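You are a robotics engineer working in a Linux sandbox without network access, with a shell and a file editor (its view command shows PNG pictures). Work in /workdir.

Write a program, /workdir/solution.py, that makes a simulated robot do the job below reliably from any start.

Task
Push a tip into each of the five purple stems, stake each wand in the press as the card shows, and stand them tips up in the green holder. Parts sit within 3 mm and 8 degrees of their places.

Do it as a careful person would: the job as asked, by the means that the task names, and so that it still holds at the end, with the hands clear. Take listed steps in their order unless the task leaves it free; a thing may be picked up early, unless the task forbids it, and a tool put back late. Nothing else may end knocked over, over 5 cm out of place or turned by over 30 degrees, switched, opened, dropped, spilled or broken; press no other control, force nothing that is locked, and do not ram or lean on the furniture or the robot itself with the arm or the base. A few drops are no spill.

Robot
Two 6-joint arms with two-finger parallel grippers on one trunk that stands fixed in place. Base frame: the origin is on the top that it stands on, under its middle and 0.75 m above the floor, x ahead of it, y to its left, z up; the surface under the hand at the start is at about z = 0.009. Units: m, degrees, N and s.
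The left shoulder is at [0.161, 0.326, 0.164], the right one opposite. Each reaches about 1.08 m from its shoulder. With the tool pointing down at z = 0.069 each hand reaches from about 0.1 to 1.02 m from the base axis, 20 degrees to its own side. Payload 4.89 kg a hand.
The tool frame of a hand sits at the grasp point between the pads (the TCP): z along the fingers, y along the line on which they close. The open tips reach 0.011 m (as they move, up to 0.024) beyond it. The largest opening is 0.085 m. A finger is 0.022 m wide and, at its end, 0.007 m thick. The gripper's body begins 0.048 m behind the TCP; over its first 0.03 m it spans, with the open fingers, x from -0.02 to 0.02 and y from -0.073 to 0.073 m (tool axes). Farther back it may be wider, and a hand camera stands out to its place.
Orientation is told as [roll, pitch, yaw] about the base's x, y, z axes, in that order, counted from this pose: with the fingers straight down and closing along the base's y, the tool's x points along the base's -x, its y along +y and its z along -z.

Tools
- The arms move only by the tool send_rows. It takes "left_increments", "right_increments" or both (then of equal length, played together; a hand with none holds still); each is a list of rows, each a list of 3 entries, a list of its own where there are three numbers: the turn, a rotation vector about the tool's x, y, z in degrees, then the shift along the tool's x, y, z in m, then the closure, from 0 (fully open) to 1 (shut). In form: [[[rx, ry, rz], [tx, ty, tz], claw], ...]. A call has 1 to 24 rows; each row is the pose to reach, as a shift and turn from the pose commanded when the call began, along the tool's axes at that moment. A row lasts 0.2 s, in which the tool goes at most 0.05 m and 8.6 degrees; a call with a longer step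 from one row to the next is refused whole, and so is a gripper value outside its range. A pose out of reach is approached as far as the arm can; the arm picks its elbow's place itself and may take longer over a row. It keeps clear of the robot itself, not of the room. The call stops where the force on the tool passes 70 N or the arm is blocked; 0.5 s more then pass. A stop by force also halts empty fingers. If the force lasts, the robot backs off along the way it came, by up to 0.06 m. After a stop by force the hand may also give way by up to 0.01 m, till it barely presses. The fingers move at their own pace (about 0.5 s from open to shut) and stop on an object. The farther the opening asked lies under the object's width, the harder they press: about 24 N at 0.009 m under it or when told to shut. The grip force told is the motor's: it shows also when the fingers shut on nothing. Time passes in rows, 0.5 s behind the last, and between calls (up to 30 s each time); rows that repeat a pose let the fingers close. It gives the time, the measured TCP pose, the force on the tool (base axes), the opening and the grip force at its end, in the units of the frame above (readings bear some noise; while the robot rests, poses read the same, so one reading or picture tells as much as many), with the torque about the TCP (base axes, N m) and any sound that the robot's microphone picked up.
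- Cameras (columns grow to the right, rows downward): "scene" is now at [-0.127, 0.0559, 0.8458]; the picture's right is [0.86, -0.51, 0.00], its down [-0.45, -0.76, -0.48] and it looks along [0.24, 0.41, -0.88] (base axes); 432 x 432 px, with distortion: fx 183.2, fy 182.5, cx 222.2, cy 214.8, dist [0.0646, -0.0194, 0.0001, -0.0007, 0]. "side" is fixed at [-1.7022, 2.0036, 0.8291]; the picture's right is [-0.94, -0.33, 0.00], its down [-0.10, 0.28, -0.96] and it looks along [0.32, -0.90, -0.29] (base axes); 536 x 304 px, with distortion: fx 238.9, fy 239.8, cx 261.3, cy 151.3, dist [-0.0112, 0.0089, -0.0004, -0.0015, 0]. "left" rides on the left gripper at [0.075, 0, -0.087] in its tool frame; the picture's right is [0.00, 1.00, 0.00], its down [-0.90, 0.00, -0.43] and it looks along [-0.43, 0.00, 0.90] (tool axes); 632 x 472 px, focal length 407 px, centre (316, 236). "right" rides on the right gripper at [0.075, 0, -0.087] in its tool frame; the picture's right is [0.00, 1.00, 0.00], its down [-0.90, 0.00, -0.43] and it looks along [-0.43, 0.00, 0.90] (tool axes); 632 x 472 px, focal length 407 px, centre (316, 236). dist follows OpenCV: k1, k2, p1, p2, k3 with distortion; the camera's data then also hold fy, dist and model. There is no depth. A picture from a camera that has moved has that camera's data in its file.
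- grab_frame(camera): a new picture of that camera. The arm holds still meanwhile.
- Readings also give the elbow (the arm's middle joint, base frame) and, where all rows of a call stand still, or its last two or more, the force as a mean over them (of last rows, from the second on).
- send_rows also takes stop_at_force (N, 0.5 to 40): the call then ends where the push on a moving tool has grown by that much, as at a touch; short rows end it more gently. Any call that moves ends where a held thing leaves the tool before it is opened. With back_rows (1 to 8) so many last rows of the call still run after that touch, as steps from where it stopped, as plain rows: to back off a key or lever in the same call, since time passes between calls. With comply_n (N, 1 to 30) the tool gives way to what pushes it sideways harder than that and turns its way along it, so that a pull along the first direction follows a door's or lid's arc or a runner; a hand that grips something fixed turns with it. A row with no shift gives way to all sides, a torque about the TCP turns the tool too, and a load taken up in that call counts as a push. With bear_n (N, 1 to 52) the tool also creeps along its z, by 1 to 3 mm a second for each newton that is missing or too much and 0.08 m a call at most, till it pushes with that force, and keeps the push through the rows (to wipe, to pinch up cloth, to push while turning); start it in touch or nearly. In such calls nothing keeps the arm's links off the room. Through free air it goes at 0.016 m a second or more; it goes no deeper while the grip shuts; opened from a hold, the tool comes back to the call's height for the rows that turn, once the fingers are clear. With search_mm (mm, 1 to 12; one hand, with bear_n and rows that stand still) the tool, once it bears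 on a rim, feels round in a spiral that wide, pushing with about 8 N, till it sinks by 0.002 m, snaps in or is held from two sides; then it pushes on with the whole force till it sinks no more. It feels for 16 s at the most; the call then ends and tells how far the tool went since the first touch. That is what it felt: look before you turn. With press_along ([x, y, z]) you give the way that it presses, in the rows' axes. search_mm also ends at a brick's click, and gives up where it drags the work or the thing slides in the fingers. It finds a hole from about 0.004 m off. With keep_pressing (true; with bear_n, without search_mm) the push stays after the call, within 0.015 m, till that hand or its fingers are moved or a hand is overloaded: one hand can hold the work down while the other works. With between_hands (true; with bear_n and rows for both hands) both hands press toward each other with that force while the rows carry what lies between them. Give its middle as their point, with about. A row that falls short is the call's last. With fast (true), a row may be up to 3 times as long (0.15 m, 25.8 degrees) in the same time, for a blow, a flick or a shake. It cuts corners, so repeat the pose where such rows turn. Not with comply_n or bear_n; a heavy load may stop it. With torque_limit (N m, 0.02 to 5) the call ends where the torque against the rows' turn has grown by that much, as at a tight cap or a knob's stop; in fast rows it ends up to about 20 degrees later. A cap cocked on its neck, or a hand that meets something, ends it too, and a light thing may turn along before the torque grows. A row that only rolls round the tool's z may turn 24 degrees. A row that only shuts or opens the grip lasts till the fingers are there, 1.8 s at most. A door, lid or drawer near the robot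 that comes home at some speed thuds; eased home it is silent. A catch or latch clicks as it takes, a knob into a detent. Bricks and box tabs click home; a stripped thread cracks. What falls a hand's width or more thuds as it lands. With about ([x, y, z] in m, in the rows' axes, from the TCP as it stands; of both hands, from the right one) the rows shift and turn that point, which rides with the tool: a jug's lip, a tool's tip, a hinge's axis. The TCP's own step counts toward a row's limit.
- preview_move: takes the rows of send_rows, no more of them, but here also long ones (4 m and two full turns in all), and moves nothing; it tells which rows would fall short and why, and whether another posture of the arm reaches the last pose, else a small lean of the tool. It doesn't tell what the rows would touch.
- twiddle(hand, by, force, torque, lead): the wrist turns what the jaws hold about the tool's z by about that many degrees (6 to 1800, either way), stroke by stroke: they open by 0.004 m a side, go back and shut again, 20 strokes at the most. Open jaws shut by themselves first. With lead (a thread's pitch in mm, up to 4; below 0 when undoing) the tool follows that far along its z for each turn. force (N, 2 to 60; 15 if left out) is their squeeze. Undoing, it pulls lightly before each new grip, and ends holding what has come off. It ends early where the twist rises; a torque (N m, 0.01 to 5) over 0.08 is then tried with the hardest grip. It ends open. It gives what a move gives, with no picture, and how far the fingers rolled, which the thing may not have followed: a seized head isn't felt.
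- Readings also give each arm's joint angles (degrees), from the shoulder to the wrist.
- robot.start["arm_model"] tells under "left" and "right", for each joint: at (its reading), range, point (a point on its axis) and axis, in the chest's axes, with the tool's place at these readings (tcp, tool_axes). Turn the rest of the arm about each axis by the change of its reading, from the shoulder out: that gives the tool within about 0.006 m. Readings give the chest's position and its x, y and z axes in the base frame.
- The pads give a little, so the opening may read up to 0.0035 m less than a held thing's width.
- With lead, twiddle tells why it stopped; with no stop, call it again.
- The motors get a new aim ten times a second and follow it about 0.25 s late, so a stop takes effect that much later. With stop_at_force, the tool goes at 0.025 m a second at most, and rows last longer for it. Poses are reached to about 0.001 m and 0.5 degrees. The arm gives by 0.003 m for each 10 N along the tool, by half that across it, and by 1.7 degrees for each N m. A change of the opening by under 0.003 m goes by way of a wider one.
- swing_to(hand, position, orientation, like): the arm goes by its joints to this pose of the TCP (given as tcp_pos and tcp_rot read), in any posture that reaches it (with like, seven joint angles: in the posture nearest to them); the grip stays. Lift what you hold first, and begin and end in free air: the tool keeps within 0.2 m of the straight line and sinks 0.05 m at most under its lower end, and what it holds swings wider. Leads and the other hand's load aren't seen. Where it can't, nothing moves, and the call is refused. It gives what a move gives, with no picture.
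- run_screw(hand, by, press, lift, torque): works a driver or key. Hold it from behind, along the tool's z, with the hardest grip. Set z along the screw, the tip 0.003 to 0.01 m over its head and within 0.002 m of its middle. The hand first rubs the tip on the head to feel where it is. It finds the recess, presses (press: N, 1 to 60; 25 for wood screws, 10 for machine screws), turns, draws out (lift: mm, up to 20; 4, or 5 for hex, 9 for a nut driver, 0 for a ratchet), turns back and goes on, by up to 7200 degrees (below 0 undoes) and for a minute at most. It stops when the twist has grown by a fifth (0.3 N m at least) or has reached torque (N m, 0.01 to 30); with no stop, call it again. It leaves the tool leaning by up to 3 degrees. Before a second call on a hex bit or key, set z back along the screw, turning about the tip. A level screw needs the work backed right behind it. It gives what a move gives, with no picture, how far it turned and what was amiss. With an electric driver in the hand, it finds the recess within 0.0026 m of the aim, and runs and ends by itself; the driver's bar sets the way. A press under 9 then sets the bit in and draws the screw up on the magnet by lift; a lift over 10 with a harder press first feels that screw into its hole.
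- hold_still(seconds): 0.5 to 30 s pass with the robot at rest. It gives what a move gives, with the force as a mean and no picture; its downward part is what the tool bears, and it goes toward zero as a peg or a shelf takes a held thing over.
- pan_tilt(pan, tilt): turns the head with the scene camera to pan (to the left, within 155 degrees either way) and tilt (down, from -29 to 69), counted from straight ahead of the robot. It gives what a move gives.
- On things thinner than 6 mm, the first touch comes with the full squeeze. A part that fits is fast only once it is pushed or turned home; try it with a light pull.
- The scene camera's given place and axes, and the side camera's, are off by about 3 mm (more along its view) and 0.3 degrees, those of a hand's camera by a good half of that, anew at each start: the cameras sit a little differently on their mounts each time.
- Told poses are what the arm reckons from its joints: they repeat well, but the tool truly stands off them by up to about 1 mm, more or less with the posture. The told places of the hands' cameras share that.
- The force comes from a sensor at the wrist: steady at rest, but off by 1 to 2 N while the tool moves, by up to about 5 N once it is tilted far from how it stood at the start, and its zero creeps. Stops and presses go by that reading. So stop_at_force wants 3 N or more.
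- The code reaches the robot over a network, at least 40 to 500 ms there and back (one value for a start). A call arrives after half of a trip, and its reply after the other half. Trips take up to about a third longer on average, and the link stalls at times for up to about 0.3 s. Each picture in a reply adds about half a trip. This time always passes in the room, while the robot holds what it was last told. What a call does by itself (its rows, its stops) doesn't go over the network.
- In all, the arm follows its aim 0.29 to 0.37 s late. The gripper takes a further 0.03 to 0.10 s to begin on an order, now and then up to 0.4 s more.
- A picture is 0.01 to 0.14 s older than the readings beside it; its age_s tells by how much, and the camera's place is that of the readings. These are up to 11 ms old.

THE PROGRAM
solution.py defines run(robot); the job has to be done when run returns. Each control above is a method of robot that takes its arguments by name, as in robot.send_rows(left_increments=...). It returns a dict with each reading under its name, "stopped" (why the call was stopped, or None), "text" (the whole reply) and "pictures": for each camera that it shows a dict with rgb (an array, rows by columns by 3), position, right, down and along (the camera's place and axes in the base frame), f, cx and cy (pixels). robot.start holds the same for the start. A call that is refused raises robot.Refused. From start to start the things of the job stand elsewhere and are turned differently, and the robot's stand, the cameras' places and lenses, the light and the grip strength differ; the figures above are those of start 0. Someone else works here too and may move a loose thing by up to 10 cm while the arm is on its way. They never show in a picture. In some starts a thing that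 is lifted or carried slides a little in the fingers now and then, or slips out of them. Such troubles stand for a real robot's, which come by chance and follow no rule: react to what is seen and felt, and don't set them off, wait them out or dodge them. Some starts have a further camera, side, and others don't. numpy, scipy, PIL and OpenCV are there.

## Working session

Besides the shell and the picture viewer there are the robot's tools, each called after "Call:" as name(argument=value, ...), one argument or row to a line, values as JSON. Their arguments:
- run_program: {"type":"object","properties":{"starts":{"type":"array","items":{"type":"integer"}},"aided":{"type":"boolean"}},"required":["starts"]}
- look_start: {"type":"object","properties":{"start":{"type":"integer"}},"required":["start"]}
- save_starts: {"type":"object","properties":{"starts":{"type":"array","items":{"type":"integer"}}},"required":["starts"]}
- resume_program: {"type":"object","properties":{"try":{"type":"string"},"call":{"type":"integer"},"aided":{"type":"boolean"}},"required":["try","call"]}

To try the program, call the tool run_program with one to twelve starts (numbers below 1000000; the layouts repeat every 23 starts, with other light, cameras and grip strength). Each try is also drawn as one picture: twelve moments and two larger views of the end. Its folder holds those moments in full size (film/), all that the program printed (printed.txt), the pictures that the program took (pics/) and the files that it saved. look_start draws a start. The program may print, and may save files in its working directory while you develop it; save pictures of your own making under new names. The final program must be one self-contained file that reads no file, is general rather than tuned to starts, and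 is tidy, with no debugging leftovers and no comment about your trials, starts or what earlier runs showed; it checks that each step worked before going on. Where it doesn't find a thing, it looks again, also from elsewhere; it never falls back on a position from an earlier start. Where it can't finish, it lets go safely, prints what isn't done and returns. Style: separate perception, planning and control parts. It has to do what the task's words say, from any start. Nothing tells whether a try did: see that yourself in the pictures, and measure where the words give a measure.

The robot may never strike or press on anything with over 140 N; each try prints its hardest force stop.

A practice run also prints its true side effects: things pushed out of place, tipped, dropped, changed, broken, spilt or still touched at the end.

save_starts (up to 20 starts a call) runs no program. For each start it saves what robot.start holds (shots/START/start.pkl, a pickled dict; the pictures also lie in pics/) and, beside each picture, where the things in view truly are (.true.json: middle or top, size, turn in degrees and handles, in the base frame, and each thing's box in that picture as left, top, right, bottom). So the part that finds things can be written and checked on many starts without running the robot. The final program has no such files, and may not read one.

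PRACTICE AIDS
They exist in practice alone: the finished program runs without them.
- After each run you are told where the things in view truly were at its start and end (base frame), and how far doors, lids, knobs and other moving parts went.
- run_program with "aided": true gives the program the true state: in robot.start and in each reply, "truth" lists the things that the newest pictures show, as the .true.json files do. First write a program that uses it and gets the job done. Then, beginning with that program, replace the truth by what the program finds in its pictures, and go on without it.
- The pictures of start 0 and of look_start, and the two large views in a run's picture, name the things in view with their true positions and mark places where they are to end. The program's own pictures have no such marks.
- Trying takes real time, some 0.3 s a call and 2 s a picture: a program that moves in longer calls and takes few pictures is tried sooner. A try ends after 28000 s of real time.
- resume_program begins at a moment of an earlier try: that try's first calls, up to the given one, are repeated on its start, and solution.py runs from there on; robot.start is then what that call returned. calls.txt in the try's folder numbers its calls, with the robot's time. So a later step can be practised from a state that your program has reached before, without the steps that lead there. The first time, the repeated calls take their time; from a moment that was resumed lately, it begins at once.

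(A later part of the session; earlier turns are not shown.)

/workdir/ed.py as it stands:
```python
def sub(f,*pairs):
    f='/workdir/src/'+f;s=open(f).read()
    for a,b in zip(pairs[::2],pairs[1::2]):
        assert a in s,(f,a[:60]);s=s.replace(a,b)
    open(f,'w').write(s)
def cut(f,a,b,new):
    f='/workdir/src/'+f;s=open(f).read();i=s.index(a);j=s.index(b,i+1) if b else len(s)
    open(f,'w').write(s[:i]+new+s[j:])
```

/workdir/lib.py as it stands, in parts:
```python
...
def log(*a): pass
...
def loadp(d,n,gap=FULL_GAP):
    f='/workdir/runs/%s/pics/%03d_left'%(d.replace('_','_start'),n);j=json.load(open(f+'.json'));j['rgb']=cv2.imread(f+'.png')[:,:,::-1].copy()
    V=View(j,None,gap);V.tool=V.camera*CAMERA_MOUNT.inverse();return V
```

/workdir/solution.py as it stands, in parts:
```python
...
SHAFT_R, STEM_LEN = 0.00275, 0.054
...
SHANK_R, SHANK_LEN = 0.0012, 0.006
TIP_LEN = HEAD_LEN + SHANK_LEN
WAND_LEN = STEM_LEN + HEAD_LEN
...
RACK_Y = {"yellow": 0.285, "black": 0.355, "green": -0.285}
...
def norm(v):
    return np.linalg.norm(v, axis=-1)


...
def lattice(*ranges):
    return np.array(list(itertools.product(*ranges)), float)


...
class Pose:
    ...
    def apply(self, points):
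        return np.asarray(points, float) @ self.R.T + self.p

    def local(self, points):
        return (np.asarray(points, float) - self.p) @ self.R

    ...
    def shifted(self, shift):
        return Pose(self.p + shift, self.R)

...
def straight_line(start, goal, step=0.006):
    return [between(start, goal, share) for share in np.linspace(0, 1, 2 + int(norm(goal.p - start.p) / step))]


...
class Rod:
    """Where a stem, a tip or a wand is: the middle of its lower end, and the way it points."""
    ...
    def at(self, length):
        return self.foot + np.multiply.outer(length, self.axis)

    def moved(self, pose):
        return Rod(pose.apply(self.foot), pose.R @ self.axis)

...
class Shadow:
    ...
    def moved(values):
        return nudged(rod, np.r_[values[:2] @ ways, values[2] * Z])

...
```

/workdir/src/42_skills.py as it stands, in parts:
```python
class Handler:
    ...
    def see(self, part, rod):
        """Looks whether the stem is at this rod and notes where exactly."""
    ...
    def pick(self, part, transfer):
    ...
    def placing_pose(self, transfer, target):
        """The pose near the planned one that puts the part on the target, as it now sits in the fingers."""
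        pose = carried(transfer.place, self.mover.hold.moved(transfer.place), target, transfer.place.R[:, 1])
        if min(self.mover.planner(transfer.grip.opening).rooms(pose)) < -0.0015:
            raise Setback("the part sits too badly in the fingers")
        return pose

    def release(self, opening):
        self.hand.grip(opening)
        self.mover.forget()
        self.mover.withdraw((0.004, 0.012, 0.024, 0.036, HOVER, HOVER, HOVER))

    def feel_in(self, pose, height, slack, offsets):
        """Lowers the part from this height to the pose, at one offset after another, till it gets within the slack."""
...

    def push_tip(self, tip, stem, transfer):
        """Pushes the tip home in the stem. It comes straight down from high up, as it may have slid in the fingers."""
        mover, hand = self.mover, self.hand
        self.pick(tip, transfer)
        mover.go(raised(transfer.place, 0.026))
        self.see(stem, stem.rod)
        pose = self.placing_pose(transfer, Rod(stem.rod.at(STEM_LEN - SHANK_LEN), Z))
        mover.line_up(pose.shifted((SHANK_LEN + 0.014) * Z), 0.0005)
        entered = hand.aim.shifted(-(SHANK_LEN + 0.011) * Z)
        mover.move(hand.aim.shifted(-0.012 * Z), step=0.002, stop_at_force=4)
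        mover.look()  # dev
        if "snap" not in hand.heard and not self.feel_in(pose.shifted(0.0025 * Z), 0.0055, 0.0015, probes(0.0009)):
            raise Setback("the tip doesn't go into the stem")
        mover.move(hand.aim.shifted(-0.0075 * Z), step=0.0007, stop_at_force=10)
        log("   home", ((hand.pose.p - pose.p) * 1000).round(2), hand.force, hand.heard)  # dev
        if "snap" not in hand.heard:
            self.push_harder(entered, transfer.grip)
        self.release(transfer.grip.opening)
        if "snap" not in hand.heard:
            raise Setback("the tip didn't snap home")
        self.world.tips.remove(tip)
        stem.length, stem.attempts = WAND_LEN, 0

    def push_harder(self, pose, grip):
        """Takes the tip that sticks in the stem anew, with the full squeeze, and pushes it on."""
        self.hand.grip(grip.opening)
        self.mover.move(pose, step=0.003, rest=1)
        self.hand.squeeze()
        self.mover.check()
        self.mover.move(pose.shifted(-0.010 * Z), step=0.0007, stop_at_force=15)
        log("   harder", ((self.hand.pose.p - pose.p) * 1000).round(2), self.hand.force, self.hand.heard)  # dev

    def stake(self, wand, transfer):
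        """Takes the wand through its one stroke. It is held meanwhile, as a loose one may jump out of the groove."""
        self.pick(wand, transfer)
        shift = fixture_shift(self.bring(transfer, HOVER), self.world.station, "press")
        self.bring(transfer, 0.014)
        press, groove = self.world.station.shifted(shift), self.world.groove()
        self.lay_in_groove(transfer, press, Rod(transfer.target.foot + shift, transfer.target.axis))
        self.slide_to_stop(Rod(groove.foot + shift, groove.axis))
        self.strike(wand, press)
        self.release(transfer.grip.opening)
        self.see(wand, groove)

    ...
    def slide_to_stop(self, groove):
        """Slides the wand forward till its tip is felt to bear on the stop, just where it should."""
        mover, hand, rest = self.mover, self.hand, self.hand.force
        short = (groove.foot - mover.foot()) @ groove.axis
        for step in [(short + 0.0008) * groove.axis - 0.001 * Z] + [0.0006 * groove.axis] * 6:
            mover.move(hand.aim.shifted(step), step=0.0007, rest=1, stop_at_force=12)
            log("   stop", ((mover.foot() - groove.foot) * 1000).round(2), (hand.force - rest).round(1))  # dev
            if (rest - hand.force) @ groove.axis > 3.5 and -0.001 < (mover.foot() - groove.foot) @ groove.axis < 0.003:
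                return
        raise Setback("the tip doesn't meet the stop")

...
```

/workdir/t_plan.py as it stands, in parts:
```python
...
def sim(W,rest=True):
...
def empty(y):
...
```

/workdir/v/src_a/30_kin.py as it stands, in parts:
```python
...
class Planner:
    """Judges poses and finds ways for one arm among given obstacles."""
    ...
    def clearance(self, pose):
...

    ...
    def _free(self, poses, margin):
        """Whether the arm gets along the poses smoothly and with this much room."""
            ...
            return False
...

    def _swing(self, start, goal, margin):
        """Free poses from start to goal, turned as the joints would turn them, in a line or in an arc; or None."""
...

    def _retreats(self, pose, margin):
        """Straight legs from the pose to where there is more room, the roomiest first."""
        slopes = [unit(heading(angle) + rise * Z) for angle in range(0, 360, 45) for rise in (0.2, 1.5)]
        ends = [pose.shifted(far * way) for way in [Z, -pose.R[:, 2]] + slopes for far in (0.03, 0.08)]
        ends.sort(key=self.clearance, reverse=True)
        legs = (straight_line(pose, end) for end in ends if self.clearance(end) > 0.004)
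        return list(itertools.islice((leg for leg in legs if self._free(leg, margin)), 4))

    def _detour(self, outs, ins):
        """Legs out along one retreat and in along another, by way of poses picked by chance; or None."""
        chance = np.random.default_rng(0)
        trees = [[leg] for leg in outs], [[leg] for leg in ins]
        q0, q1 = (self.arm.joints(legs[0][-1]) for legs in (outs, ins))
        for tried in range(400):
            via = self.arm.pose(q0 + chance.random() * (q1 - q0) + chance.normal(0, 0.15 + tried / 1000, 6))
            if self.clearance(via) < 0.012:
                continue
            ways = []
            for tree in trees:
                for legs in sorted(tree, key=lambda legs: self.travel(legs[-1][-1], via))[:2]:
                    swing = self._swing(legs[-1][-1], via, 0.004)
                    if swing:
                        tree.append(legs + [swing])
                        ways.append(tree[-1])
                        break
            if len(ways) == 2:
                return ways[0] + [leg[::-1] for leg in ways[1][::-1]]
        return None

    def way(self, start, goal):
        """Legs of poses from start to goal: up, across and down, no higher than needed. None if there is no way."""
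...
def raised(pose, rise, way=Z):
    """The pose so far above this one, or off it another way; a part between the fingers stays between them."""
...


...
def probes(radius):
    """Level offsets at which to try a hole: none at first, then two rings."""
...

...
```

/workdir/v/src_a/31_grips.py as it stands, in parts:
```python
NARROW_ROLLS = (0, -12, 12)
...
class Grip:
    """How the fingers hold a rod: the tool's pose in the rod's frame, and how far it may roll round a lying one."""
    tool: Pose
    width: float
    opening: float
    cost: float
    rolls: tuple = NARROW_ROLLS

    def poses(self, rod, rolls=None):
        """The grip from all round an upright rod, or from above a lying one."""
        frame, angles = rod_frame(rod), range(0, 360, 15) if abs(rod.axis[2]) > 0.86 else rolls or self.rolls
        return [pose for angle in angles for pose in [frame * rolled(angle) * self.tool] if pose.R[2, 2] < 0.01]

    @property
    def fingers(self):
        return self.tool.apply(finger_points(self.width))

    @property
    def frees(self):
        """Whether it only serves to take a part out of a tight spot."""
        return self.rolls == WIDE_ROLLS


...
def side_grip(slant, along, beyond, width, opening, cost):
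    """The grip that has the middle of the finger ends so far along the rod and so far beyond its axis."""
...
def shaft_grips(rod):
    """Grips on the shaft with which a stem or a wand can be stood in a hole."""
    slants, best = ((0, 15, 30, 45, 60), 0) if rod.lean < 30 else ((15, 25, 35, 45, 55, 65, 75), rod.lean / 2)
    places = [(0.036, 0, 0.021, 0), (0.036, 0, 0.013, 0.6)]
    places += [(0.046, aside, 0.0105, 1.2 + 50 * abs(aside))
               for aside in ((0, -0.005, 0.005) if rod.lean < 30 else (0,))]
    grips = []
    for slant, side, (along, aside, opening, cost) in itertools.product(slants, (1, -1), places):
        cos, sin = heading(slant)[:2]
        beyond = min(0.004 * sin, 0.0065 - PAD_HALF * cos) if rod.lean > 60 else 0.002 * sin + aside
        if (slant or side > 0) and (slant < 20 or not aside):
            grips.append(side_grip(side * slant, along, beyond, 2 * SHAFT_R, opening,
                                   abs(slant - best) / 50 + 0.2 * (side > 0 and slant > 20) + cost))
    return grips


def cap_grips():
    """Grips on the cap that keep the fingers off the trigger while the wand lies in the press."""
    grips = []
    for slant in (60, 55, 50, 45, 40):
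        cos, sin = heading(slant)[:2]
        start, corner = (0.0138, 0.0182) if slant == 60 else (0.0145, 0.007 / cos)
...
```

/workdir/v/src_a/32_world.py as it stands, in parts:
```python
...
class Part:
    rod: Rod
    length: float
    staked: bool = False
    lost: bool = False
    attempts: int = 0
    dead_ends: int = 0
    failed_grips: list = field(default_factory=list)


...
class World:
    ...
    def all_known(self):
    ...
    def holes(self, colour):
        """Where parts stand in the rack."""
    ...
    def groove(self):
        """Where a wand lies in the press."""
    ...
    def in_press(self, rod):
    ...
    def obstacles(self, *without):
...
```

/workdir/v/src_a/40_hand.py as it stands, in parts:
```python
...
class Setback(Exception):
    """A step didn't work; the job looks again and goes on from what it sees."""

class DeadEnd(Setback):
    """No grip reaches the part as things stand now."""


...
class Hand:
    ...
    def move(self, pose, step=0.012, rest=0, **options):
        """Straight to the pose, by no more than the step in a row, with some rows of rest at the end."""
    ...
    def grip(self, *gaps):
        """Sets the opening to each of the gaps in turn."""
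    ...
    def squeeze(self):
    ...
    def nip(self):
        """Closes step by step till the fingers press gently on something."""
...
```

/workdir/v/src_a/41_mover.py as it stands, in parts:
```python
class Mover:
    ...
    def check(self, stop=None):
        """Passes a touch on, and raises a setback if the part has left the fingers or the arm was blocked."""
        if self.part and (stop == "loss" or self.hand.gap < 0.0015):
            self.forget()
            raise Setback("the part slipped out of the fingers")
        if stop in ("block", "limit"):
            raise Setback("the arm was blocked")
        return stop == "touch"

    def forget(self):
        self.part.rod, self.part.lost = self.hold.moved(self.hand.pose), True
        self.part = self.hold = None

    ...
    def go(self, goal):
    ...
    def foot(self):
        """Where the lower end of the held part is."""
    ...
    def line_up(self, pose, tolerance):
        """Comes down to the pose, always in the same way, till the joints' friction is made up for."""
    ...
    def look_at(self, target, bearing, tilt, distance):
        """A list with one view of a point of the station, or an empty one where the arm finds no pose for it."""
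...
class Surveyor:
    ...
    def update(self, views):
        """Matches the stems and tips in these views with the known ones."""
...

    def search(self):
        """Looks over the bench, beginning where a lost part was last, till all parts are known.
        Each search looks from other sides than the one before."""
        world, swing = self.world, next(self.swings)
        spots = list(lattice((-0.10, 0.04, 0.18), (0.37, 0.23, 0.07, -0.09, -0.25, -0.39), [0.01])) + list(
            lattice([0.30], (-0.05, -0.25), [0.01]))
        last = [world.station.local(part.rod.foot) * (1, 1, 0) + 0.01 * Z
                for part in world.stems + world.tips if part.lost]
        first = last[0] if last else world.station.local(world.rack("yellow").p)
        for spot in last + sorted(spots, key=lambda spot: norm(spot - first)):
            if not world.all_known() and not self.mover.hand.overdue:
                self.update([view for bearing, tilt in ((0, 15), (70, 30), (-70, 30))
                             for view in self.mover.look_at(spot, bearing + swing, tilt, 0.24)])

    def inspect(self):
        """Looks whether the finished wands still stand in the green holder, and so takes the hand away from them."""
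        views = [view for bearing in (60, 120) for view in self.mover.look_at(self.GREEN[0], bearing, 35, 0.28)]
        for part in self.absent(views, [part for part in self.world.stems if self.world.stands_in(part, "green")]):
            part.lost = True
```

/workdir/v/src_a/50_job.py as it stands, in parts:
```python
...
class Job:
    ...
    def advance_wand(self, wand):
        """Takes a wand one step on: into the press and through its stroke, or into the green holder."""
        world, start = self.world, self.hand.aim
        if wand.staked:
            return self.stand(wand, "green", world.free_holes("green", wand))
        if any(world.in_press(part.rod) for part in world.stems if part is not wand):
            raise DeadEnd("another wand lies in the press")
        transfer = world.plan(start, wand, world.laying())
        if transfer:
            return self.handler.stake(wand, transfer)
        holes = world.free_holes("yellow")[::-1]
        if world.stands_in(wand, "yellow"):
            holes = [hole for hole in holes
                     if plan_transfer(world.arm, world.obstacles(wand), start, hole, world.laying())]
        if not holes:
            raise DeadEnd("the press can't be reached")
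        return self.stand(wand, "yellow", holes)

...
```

```bash
cd /workdir; cat > x.py <<'E'
from ed import *
sub('30_kin.py','''    def _retreats(self, pose, margin):
        """Straight legs from the pose to where there is more room, the roomiest first."""
''','''    def _retreats(self, pose, tightest):
        """Straight legs from the pose to where there is more room; they pass things as widely as can be."""
''','''        legs = (straight_line(pose, end) for end in ends if self.clearance(end) > 0.004)
        return list(itertools.islice((leg for leg in legs if self._free(leg, margin)), 4))
''','''        legs = [straight_line(pose, end, 0.003) for end in ends if self.clearance(end) > 0.004]
        for margin in np.linspace(min(self.clearance(pose) - 0.001, 0.009), tightest, 4):
            free = list(itertools.islice((leg for leg in legs if self._free(leg, margin)), 4))
            if free:
                return free
        return []
''','swing = self._swing(legs[-1][-1], via, 0.004)','swing = self._swing(legs[-1][-1], via, min(self.clearance(legs[-1][-1]) - 0.001, 0.009))')
sub('31_grips.py','''    rolls: tuple = NARROW_ROLLS

''','''    rolls: tuple = NARROW_ROLLS
    pitch: int = 15

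''','''range(0, 360, 15) if abs(rod''','''range(0, 360, self.pitch) if abs(rod''',
'''                                   abs(slant - best) / 50 + 0.2 * (side > 0 and slant > 20) + cost))
    return grips
''','''                                   abs(slant - best) / 50 + 0.2 * (side > 0 and slant > 20) + cost))
    return grips + top_grips() * (rod.lean < 30)


def top_grips():
    """Grips on the very end of an upright shaft, for where there is little room."""
    return [replace(side_grip(slant, 0.049, aside, 2 * SHAFT_R, 0.0105, 2.6 + 50 * abs(aside)), pitch=5)
            for slant in (0, 12, -12, 24, -24) for aside in (0, -0.004, 0.0065)]
''')
sub('40_hand.py','''class DeadEnd(''','''class Slip(Setback):
    """The part has left the fingers."""


class DeadEnd(''')
sub('41_mover.py','raise Setback("the part slipped','raise Slip("the part slipped')
cut('41_mover.py','    def search(self):','    def inspect','''    def lookout_spots(self):
        """Points of the station to look at: where a lost part was last, and then all over the bench."""
        world, tried = self.world, set()
        spots = list(np.r_[lattice((-0.10, 0.04, 0.18), (0.37, 0.23, 0.07, -0.09, -0.25, -0.39), [0.01]),
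                           lattice([0.30], (-0.05, -0.25), [0.01])])
        centre = RACK_Y["yellow"] * Y
        while spots:
            lost = [part for part in world.stems + world.tips if part.lost]
            lasts = {part: world.station.local(part.rod.foot) * (1, 1, 0) + 0.01 * Z for part in lost}
            untried = [part for part in lost if part not in tried]
            tried.update(untried[:1])
            spots.sort(key=lambda spot: min(norm(spot - last) for last in list(lasts.values()) or [centre]))
            yield lasts[untried[0]] if untried else spots.pop(0)

    def search(self):
        """Looks over the bench till all parts are known. Each search looks from other sides than the one before."""
        swing = next(self.swings)
        for spot in self.lookout_spots():
            if self.world.all_known() or self.mover.hand.overdue:
                return
            self.update([view for bearing, tilt in ((0, 15), (70, 30), (-70, 30))
                         for view in self.mover.look_at(spot, bearing + swing, tilt, 0.24)])

''')
cut('42_skills.py','    def push_tip','    def stake','''    def push_tip(self, tip, stem, transfer):
        """Pushes the tip home in the stem. One that slips out of the fingers right over the stem may be in it."""
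        self.pick(tip, transfer)
        try:
            self.insert(stem, transfer)
        except Slip:
            if norm((tip.rod.foot - stem.rod.foot)[:2]) > 0.005:
                raise
        if "snap" not in self.hand.heard:
            self.push_harder(transfer)
        self.release(transfer.grip.opening)
        if "snap" not in self.hand.heard:
            raise Setback("the tip didn't snap home")
        self.world.tips.remove(tip)
        stem.length, stem.attempts = WAND_LEN, 0

    def insert(self, stem, transfer):
        """The held tip comes straight down from high up, as it may have slid in the fingers."""
        mover, hand = self.mover, self.hand
        mover.go(raised(transfer.place, 0.026))
        self.see(stem, stem.rod)
        pose = self.placing_pose(transfer, Rod(stem.rod.at(STEM_LEN - SHANK_LEN), Z))
        mover.line_up(pose.shifted((SHANK_LEN + 0.014) * Z), 0.0005)
        mover.move(hand.aim.shifted(-0.012 * Z), step=0.002, stop_at_force=4)
        if "snap" not in hand.heard and not self.feel_in(pose.shifted(0.0025 * Z), 0.0055, 0.0015, probes(0.0009)):
            raise Setback("the tip doesn't go into the stem")
        mover.move(hand.aim.shifted(-0.0075 * Z), step=0.0007, stop_at_force=10)
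        log("   home", ((hand.pose.p - pose.p) * 1000).round(2), hand.force, hand.heard)  # dev

    def push_harder(self, transfer):
        """Takes the tip that sticks in the stem anew, with the full squeeze, and pushes it on."""
        mover, hand, pose = self.mover, self.hand, raised(transfer.place, 0.003)
        hand.grip(transfer.grip.opening)
        mover.forget()
        if not mover.move(pose, step=0.003, rest=1, stop_at_force=4):
            hand.nip()
            hand.squeeze()
            if hand.gap > 0.003:
                mover.move(pose.shifted(-0.008 * Z), step=0.0007, stop_at_force=15)
        log("   harder", hand.gap, ((hand.pose.p - pose.p) * 1000).round(2), hand.force, hand.heard)  # dev

''')
sub('41_mover.py','''        self.part.rod, self.part.lost = self.hold.moved(self.hand.pose), True
''','''        """The part that was held is left to be seen anew."""
        if self.part:
            self.part.rod, self.part.lost = self.hold.moved(self.hand.pose), True
''')
sub('42_skills.py','''        raise Setback("the tip doesn't meet the stop")''','''        mover.part.short += 1
        raise Setback("the tip doesn't meet the stop")''')
sub('32_world.py','''    dead_ends: int = 0
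''','''    dead_ends: int = 0
    short: int = 0  # how often the wand was too short for the stop
''')
sub('42_skills.py','''        mover.part.short += 1
''','''        mover.part.short += (mover.foot() - groove.foot) @ groove.axis > 0.003
''')
sub('50_job.py','''        if any(world.in_press(part.rod) for''','''        if wand.short > 1:
            world.tips.append(Part(wand.rod, TIP_LEN, lost=True))
            wand.length, wand.short = STEM_LEN, 0
            raise Setback("a wand has lost its tip")
        if any(world.in_press(part.rod) for''')
E
python3 x.py; python3 build.py; awk 'length>120' solution.py; grep -h -B1 -A1 'harder' runs/04[5-9]*/log.txt runs/050*/log.txt | grep -E 'home|harder' | cut -c1-110 | head -12
cat > x.py <<'E'
from t_plan import *
W=empty(0.07);W.stems=[Part(h,WAND_LEN) for h in W.holes('yellow')[:2]+W.holes('green')[:3]]
a,b=loadp('051_107',362).tool,loadp('051_107',365).tool
t0=time.time();P=Planner(A,W.obstacles(),0.028);legs=P.way(a,b);print([len(l) for l in legs],time.time()-t0,[round(min(P.clearance(p) for p in l)*1000,1) for l in legs])
for xy in ((21,198),(24,199),(27,200),(22,190),(30,185)):
  W=empty(0.52);W.stems=[Part(h,STEM_LEN) for h in W.holes('yellow')[:4]];p=Part(Rod(W.station.apply((xy[0]/1e3,xy[1]/1e3,0)),Z),STEM_LEN);W.stems.append(p)
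  print(xy,sim(W,False))
E
python3 x.py
```

```text
2350 lines
[28, 72, 35, 28] 1.9086217880249023 [np.float64(7.3), np.float64(21.3), np.float64(25.5), np.float64(9.4)]Traceback (most recent call last):
  File "/workdir/x.py", line 7, in <module>
    print(xy,sim(W,False))
             ~~~^^^^^^^^^
  File "/workdir/t_plan.py", line 25, in sim
    p,t=W.plan_racking(S.cur,loose);do(p,t)
        ~~~~~~~~~~~~~~^^^^^^^^^^^^^
  File "<string>", line 1594, in plan_racking
  File "<string>", line 1578, in reserved_grip
  File "<string>", line 1369, in plan_transfer
  File "<string>", line 1263, in shaft_grips
TypeError: can't multiply sequence by non-int of type 'numpy.bool'
```

```bash
cd /workdir && grep -n "top_grips" -r src/ && cat src/31_grips.py
```

```text
src/31_grips.py:72:    return grips + top_grips() * (rod.lean < 30)
src/31_grips.py:75:def top_grips():
NARROW_ROLLS = (0, -12, 12)
WIDE_ROLLS = NARROW_ROLLS + (-24, 24, -36, 36, -50, 50)


def finger_end_pose(point, axes, gap):
    """The pose that puts the middle between the finger ends at the point."""
    return Pose(point - finger_reach(gap) * axes[:, 2], axes)


def height_over_trigger(pose):
    """How far the ends of the fingers that hold a cap are above the trigger; the pose is in the station's frame."""
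    ends = pose.apply(lattice(np.linspace(-PAD_HALF, PAD_HALF, 100), [0], [finger_reach(2 * CAP_R)]))
    return ends[ends[:, 0] < TRIGGER_X[1], 2].min(initial=ends[:, 2].max()) - TRIGGER_TOP


@functools.lru_cache(None)
def rolled(angle):
    return Pose(np.zeros(3), turn(Z, angle))


@dataclass(frozen=True, eq=False)
class Grip:
    """How the fingers hold a rod: the tool's pose in the rod's frame, and how far it may roll round a lying one."""
    tool: Pose
    width: float
    opening: float
    cost: float
    rolls: tuple = NARROW_ROLLS
    pitch: int = 15

    def poses(self, rod, rolls=None):
        """The grip from all round an upright rod, or from above a lying one."""
        frame, angles = rod_frame(rod), range(0, 360, self.pitch) if abs(rod.axis[2]) > 0.86 else rolls or self.rolls
        return [pose for angle in angles for pose in [frame * rolled(angle) * self.tool] if pose.R[2, 2] < 0.01]

    @property
    def fingers(self):
        return self.tool.apply(finger_points(self.width))

    @property
    def frees(self):
        """Whether it only serves to take a part out of a tight spot."""
        return self.rolls == WIDE_ROLLS


def slanted_axes(slant):
    """Tool axes in a rod's frame. At slant 0 the fingers come end on over its top, at 90 square to it; above 0 the
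    camera is on the side of its top, below 0 on the side of its foot."""
    cos, sin = heading(abs(slant))[:2]
    closing, ahead = (X if slant < 0 else -X), -sin * Y - cos * Z
    return np.c_[np.cross(closing, ahead), closing, ahead]


def side_grip(slant, along, beyond, width, opening, cost):
    """The grip that has the middle of the finger ends so far along the rod and so far beyond its axis."""
    return Grip(finger_end_pose(along * Z - beyond * Y, slanted_axes(slant), width), width, opening, cost)


def shaft_grips(rod):
    """Grips on the shaft with which a stem or a wand can be stood in a hole."""
    slants, best = ((0, 15, 30, 45, 60), 0) if rod.lean < 30 else ((15, 25, 35, 45, 55, 65, 75), rod.lean / 2)
    places = [(0.036, 0, 0.021, 0), (0.036, 0, 0.013, 0.6)]
    places += [(0.046, aside, 0.0105, 1.2 + 50 * abs(aside))
               for aside in ((0, -0.005, 0.005) if rod.lean < 30 else (0,))]
    grips = []
    for slant, side, (along, aside, opening, cost) in itertools.product(slants, (1, -1), places):
        cos, sin = heading(slant)[:2]
        beyond = min(0.004 * sin, 0.0065 - PAD_HALF * cos) if rod.lean > 60 else 0.002 * sin + aside
        if (slant or side > 0) and (slant < 20 or not aside):
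            grips.append(side_grip(side * slant, along, beyond, 2 * SHAFT_R, opening,
                                   abs(slant - best) / 50 + 0.2 * (side > 0 and slant > 20) + cost))
    return grips + top_grips() * (rod.lean < 30)


def top_grips():
    """Grips on the very end of an upright shaft, for where there is little room."""
    return [replace(side_grip(slant, 0.049, aside, 2 * SHAFT_R, 0.0105, 2.6 + 50 * abs(aside)), pitch=5)
            for slant in (0, 12, -12, 24, -24) for aside in (0, -0.004, 0.0065)]


def cap_grips():
    """Grips on the cap that keep the fingers off the trigger while the wand lies in the press."""
    grips = []
    for slant in (60, 55, 50, 45, 40):
        cos, sin = heading(slant)[:2]
        start, corner = (0.0138, 0.0182) if slant == 60 else (0.0145, 0.007 / cos)
        ahead = corner - PAD_HALF
        grips.append(side_grip(slant, start + ahead * sin, ahead * cos, 2 * CAP_R, 0.028, (60 - slant) / 60))
    return grips


def staking_grips():
    """Grips on the cap, so deep that the fingers trip the trigger just as the wand lies flat in the groove."""
    return [side_grip(70, 0.0206, 0.0070, 2 * CAP_R, 0.028, 0), side_grip(66, 0.0203, 0.0057, 2 * CAP_R, 0.028, 0.8)]


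def tip_grips(rod):
    """Grips on a tip's head that leave its shank free."""
    if rod.lean < 30:
        return [side_grip(slant, 0.013 + 0.005 * sin, 0.002 * sin, 2 * HEAD_R, 0.015,
                          abs(slant) / 40 + 0.1 * (slant > 0))
                for slant in (0, 10, -10, 20, -20, 30, -30, 45, -45, 60, -60) for sin in [abs(heading(slant)[1])]]
    return [side_grip(side * slant, 0.020 - 0.002 * cos, 0.0015 - PAD_HALF * cos, 2 * HEAD_R, opening,
                      (90 - slant) / 30 + 0.2 * (side < 0) + cost)
            for slant in (90, 85, 75, 65, 55, 45) for cos in [heading(slant)[0]] for side in (1, -1)
            for opening, cost in ((0.015, 0), (0.010, 0.6))]


def any_grip(length, slant, skew, along, aside, depth):
    """The grip on any spot of a part; a skewed one turns the part as the fingers close. They are so far aside from
    the spot and reach so far beyond it."""
    axes, marks = turn(Y, skew) @ slanted_axes(slant), np.linspace(0, length, 40)
    radii = np.where((marks < CAP_LEN + 0.001) & (length != TIP_LEN), CAP_R, SHAFT_R)
    end = along * Z + axes @ (aside, 0, depth)
    x, y, z = ((np.outer(marks, Z) - end) @ axes).T
    within = np.maximum(np.abs(x) - PAD_HALF - radii * norm(axes[:2, 0]), z - radii * norm(axes[:2, 2])) < 0.001
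    width, span = 2 * np.interp(along, marks, radii), 2 * (np.abs(y) + radii)[within].max()
    return Grip(finger_end_pose(end, axes, width), width, min(round(span + 0.005, 3), FULL_GAP),
                40 * abs(aside) + 40 * (span - width) + 9 * (2 * radii[within].max() > width + 0.002), WIDE_ROLLS)


def squared(hold):
    """The held rod once the pads have turned it into the plane between them."""
    along, axis = np.clip(-hold.foot[1] / (hold.axis[1] + 1e-9), 0, WAND_LEN), unit(hold.axis * (1, 0, 1))
    return Rod(hold.at(along) - along * axis, axis)


def loose_grips(rod, length):
    """Grips with which a part can be taken out of a tight spot: from the side, or by its two ends."""
    if length == TIP_LEN:
        spots, depths = [(0.017, 0), (0.009, 0.4), (0.024, 0.6)], [(0.0015, 0)]
        spans, skews = [(TIP_LEN, 0.0012), (TIP_LEN, 0)], range(-80, 81, 10)
    else:
        spots = [(0.0105, 0), (0.003, 0.5), (0.018, 0.4), (0.034, 0.2), (0.050, 0.7)]
        spots += [(0.066, 1.5)] * (length == WAND_LEN)
        depths, spans, skews = [(0.005, 0), (0.0025, 1.0)], [(CAP_LEN, -0.004), (length, 0.003)], (0, -10, 10)
    grips = []
    for (along, cost), (depth, shallow), aside, slant in itertools.product(
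            spots, depths, (0, -0.008, 0.008), [-0.1, *range(-180, 181, 5)]):
        grip = any_grip(length, slant, 0, along, aside, depth)
        if grip.cost < 1:
            grips.append(replace(grip, cost=grip.cost + abs(abs(slant) - rod.lean) / 60 + cost + shallow))
    for (span, depth), skew, aside, side in itertools.product(
            spans, skews, (0, -0.005, 0.005, -0.0098, 0.0098), (1, -1)):
        axes, width = turn(Y, skew) @ np.c_[side * X, side * Z, -Y], np.abs(heading(skew)) @ (span, 2 * HEAD_R, 0)
        cost = 0.8 + 10 * span + 40 * abs(aside) + 0.5 * (depth == 0) + abs(heading(2 * skew)[1])
        grips.append(Grip(finger_end_pose(span / 2 * Z + axes @ (aside, 0, depth), axes, width), width, width + 0.007,
                          cost, WIDE_ROLLS))
    return grips


@dataclass(frozen=True, eq=False)
class Goal:
    """Where a part is to go. grips(rod) gives the grips that serve, targets(grip) pairs of rod and cost.
    With no targets, the part is only to be gripped."""
    grips: Callable
    targets: Callable = None


@dataclass(frozen=True, eq=False)
class Transfer:
    """How a part is moved: the grip, the direction from which the hand comes, the tool's poses at both ends,
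    and where the part is let go."""
    cost: float
    grip: Grip = None
    approach: np.ndarray = None
    pick: Pose = None
    place: Pose = None
    target: Rod = None


def plan_transfer(arm, obstacles, start, rod, goal, failed=()):
    """The easiest transfer of the rod to the goal, or None. Grips like those that have failed count as hard."""
    def likeness(pose):
        return sum(np.exp(-norm(pose.p - other.p) / 0.02 - norm((pose.R - other.R).ravel())) for other in failed)

    best = Transfer(np.inf)
    for grip in sorted(goal.grips(rod), key=lambda grip: grip.cost):
        if grip.cost + 0.3 >= best.cost:
            break
        planner = Planner(arm, obstacles, grip.opening)
        picks = [Transfer(cost + grip.cost + 0.5 * planner.travel(start, pose) + 3 * likeness(pose), grip, way, pose)
                 for pose in planner.fitting(grip.poses(rod))
                 for cost, way in [planner.approach(pose, grip.frees)] if cost < best.cost]
        easiest = min(picks + [best], key=lambda pick: pick.cost)
        if goal.targets is None:
            best = easiest
        for target, extra in goal.targets(grip) if easiest.cost < best.cost else ():
            for place in grip.poses(target, NARROW_ROLLS) if easiest.cost + extra < best.cost else ():
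                cost = extra + planner.cost(place)
                for pick in picks if easiest.cost + cost < best.cost else ():
                    total = cost + pick.cost + planner.travel(pick.pick, place)
                    if total < best.cost:
                        best = replace(pick, cost=total, place=place, target=target)
    return best if best.grip else None


def plan_fishing(arm, obstacles, rod, length, tries):
    """A transfer without a place, for a part that none of the usual grips reaches: any grip that fits in; or None."""
    def taking(values):
        grip = any_grip(length, *values[1:])
        pose = rod_frame(rod) * level_pose((0, 0, 0, values[0])) * grip.tool
        planner, back = Planner(arm, obstacles, grip.opening), -pose.R[:, 2]
        room = min(planner.rooms(pose)) if back[2] > 0 else back[2] - 1
        for distance in (0.01, 0.025, HOVER) if room > -0.003 else ():
            room = min(room, max(min(planner.rooms(raised(pose, distance, back))), -0.003))
        cost = grip.cost - 400 * values[5] - 1000 * min(room, 0.0015) - 200 * min(room, 0.005)
        return room, Transfer(cost, grip, back, pose)

    bounds = [(-180, 180) if abs(rod.axis[2]) > 0.6 else (-70, 70), (-180, 180), (-65, 65),
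              (0.007 if length == TIP_LEN else 0.003, length - 0.004), (-0.008, 0.008), (0.001 + length / 70, 0.005)]
    for seed in range(3 * tries, 3 * tries + 3):
        room, transfer = taking(differential_evolution(lambda values: taking(values)[1].cost, bounds,
                                                       maxiter=50, popsize=12, tol=0, seed=seed, polish=False).x)
        log("   fishing", round(room * 1000, 1), round(transfer.cost, 2), gd(transfer.grip))  # dev
        if room > 0.0003 and transfer.cost < 5:
            return transfer
    return None
```

```bash
cd /workdir && cat x.py
```

```text
from t_plan import *
W=empty(0.07);W.stems=[Part(h,WAND_LEN) for h in W.holes('yellow')[:2]+W.holes('green')[:3]]
a,b=loadp('051_107',362).tool,loadp('051_107',365).tool
t0=time.time();P=Planner(A,W.obstacles(),0.028);legs=P.way(a,b);print([len(l) for l in legs],time.time()-t0,[round(min(P.clearance(p) for p in l)*1000,1) for l in legs])
for xy in ((21,198),(24,199),(27,200),(22,190),(30,185)):
  W=empty(0.52);W.stems=[Part(h,STEM_LEN) for h in W.holes('yellow')[:4]];p=Part(Rod(W.station.apply((xy[0]/1e3,xy[1]/1e3,0)),Z),STEM_LEN);W.stems.append(p)
  print(xy,sim(W,False))
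```

```bash
cd /workdir && python3 - <<'E'
from ed import *
sub('31_grips.py',"return grips + top_grips() * (rod.lean < 30)","return grips + top_grips() if rod.lean < 30 else grips")
E
python3 build.py && timeout 300 python3 x.py; cat src/50_job.py
```

```text
2350 lines
[28, 72, 35, 28] 1.5517611503601074 [np.float64(7.3), np.float64(21.3), np.float64(25.5), np.float64(9.4)]
(21, 198) NONE [0.021 0.198 0.   ][0. 0. 1.] 77s
(24, 199) s0@49+0n/c3.7/h4 5s
(27, 200) s0@46-5n/c2.2/h4 2s
(22, 190) FREE s45@43-4n/c4.7/h-2 s-45@36-1/c0.7/h4 41s
(30, 185) s15@46-4n/c2.5/h4 2s
# ======================================================================
# The job
# ======================================================================

class Job:
    PATIENCE = 16  # attempts for each stem, and again for each wand; two will do where nothing goes wrong

    def __init__(self, robot):
        self.robot = robot
        self.hand, self.spare = Hand(robot, "left"), Hand(robot, "right")
        self.world = self.mover = self.surveyor = self.handler = None

    def park_spare_hand(self):
        """Takes the right hand out of the way. Gives capsules round that arm and the trunk."""
        start, spare = self.robot.start, self.spare
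        base = np.array(start["arm_model"]["right"]["point"][0]) + start["chest position"]
        up = Pose(np.r_[spare.aim.p[:2], 0.40], spare.aim.R)
        spare.follow([[spare.aim, up], [up, Pose(np.r_[base[:2] + (0.32, -0.10), 0.40], up.R)]])
        head, tcp = np.array(start["pictures"]["scene"]["position"]), spare.pose.p
        return [(np.zeros(3), 0.2 * Z, 0.06), (-0.06 * X, head * (1, 0, 1), 0.07), (base * (1, 1, 0), base, 0.07),
                (base, base + 0.16 * unit(np.cross(Z, tcp - base)), 0.09), (tcp, tcp + 0.25 * Z, 0.1),
                (spare.reading("elbow"), tcp + 0.25 * Z, 0.1)]

    def sightings(self):
        """Rough poses of the station: from where the head looks now, and then with the head turned."""
        for pan in (None, 45, 0, 80, -40):
            if pan is not None:
                self.robot.pan_tilt(pan=pan, tilt=58)
            station = sight_station([View(self.robot.grab_frame(camera=name)["pictures"][name])
                                     for name in (("scene",) if pan is None else ("scene", "left"))])
            if station:
                yield station

    def prepare(self):
        start = self.robot.start
        arm, body = ArmModel(start["arm_model"]["left"], np.array(start["chest position"])), self.park_spare_hand()
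        for station in self.sightings():
            self.world = World(arm, station, body)
            self.mover = Mover(self.hand, self.world)
            self.surveyor, self.handler = Surveyor(self.mover), Handler(self.mover)
            with contextlib.suppress(Setback):
                return self.surveyor.survey()
        raise Setback("the press and its racks aren't to be seen")

    def attempt(self, part, step, *details):
        """Does one step for the part. Then, also after a setback, the hand is empty and all parts are looked for."""
        part.attempts += 1
        try:
            step(part, *details)
            part.dead_ends = 0
        except (Setback, self.robot.Refused) as setback:
            print(f"Setback: {setback}.")
            part.dead_ends += isinstance(setback, DeadEnd)
        self.let_go()
        self.find_parts()

    def let_go(self):
        for _ in range(3):
            with contextlib.suppress(Setback, self.robot.Refused):
                if self.mover and self.mover.part:
                    self.handler.put_down()

    def find_parts(self):
        """Searches, twice if need be, for the parts whose places aren't known; then goes on without them."""
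        for _ in range(2):
            with contextlib.suppress(Setback):
                self.surveyor.search()
        self.world.give_up_lost()

    def waiting(self):
        """The stems and wands to work on. Those that can't be reached wait till the others are out of the way."""
        world = self.world
        parts = [part for part in world.stems if part.attempts < self.PATIENCE and part.dead_ends < 5
                 and not world.finished(part) and (world.tips or part.length == WAND_LEN)]
        return [] if self.hand.overdue else [part for part in parts if part.dead_ends < 2] or parts

    def carry_out(self, part, transfer, colour):
        if transfer is None:
            self.fish(part, part.dead_ends > 0)
        elif transfer.grip.frees:
            self.handler.lay_aside(part, transfer)
        else:
            self.handler.stand(part, transfer, colour)

    def fish(self, part, seen_anew):
        """A part that no usual grip reaches is first looked at anew, and then fished out."""
        transfer = seen_anew and self.world.plan_fishing(part)
        if not transfer:
            part.lost = True
            raise DeadEnd("no grip reaches a part")
        self.handler.fish(part, transfer)

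    def stand(self, part, colour, holes):
        world, start, goal = self.world, self.hand.aim, self.world.standing(holes)
        self.carry_out(part, world.plan(start, part, goal) or world.plan_freeing(start, part, goal), colour)

    def fit_tip(self, stem):
        world = self.world
        tips = sorted(world.tips, key=lambda tip: (len(tip.failed_grips), world.stands_in(tip, "black"),
                                                   norm(tip.rod.foot - stem.rod.foot)))
        for tip in tips:
            transfer = world.plan(self.hand.aim, tip, world.tipping(stem.rod))
            if transfer:
                return self.handler.push_tip(tip, stem, transfer)
        return self.make_way(stem, tips)

    def make_way(self, stem, tips):
        """None of the tips can be brought to the stem: moves the stem to a hole where that is easier, or else a tip."""
        world, start = self.world, self.hand.aim
        holes = sorted(world.free_holes("yellow"), key=lambda hole: -norm(hole.foot - tips[0].rod.foot))
        holes = [hole for hole in holes if world.takes_fallen_tip(stem, hole)]
        for tip, hole in itertools.product(tips, holes):
            if world.supposing(stem, hole).plan(start, tip, world.tipping(hole)):
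                return self.stand(stem, "yellow", [hole])
        if not world.takes_fallen_tip(stem, stem.rod):
            if not holes:
                raise DeadEnd("other parts stand in the way")
            return self.stand(stem, "yellow", holes)
        for tip in tips:
            transfer = world.plan_freeing(start, tip, world.tipping(stem.rod))
            if transfer:
                return self.handler.lay_aside(tip, transfer)
        far = [hole for hole in holes if norm(hole.foot - tips[0].rod.foot) > 0.08]
        if far and norm(stem.rod.foot - tips[0].rod.foot) < 0.07:
            return self.stand(stem, "yellow", far)
        return self.fish(tips[0], stem.dead_ends > 0)

    def advance_wand(self, wand):
        """Takes a wand one step on: into the press and through its stroke, or into the green holder."""
        world, start = self.world, self.hand.aim
        if wand.staked:
            return self.stand(wand, "green", world.free_holes("green", wand))
        if wand.short > 1:
            world.tips.append(Part(wand.rod, TIP_LEN, lost=True))
            wand.length, wand.short = STEM_LEN, 0
            raise Setback("a wand has lost its tip")
        if any(world.in_press(part.rod) for part in world.stems if part is not wand):
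            raise DeadEnd("another wand lies in the press")
        transfer = world.plan(start, wand, world.laying())
        if transfer:
            return self.handler.stake(wand, transfer)
        holes = world.free_holes("yellow")[::-1]
        if world.stands_in(wand, "yellow"):
            holes = [hole for hole in holes
                     if plan_transfer(world.arm, world.obstacles(wand), start, hole, world.laying())]
        if not holes:
            raise DeadEnd("the press can't be reached")
        return self.stand(wand, "yellow", holes)

    def step(self):
        """Does the next step of the job: all stems into the yellow rack, then all tips, then one wand after another."""
        world, parts = self.world, self.waiting()
        bare = [part for part in parts if part.length == STEM_LEN]
        loose = [part for part in bare if not world.stands_in(part, "yellow")]
        if loose:
            part, transfer = world.plan_racking(self.hand.aim, loose)
            self.attempt(part, self.carry_out, transfer, "yellow")
        elif bare:
            self.attempt(min(bare, key=lambda part: norm(part.rod.foot - world.arm.base)), self.fit_tip)
        else:
            self.attempt(max(parts, key=lambda part: (world.in_press(part.rod), not world.stands_in(part, "yellow"),
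                                                      norm(part.rod.foot - world.arm.base))), self.advance_wand)

    def work(self):
        for _ in range(4):
            self.find_parts()
            while self.waiting():
                self.step()
            self.surveyor.inspect()
            if self.world.all_known():
                break

    def report(self):
        stems = self.world.stems if self.world else []
        done = sum(self.world.finished(part) for part in stems)
        if done == WANDS:
            print("All five wands are staked and stand in the green holder.")
        else:
            tipped, staked = sum(part.length == WAND_LEN for part in stems), sum(part.staked for part in stems)
            print(f"Not done: of five stems, {WANDS - tipped} lack a tip, {WANDS - staked} aren't staked "
                  f"and {WANDS - done} don't stand in the green holder.")


def run(robot):
    job = Job(robot)
    try:
        job.prepare()
        job.work()
    except Exception as trouble:  # whatever it is, the part in the hand has to be set down
        print(f"Stopping: {trouble!r}.")
        log(traceback.format_exc())  # dev
        job.let_go()
    job.report()
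```

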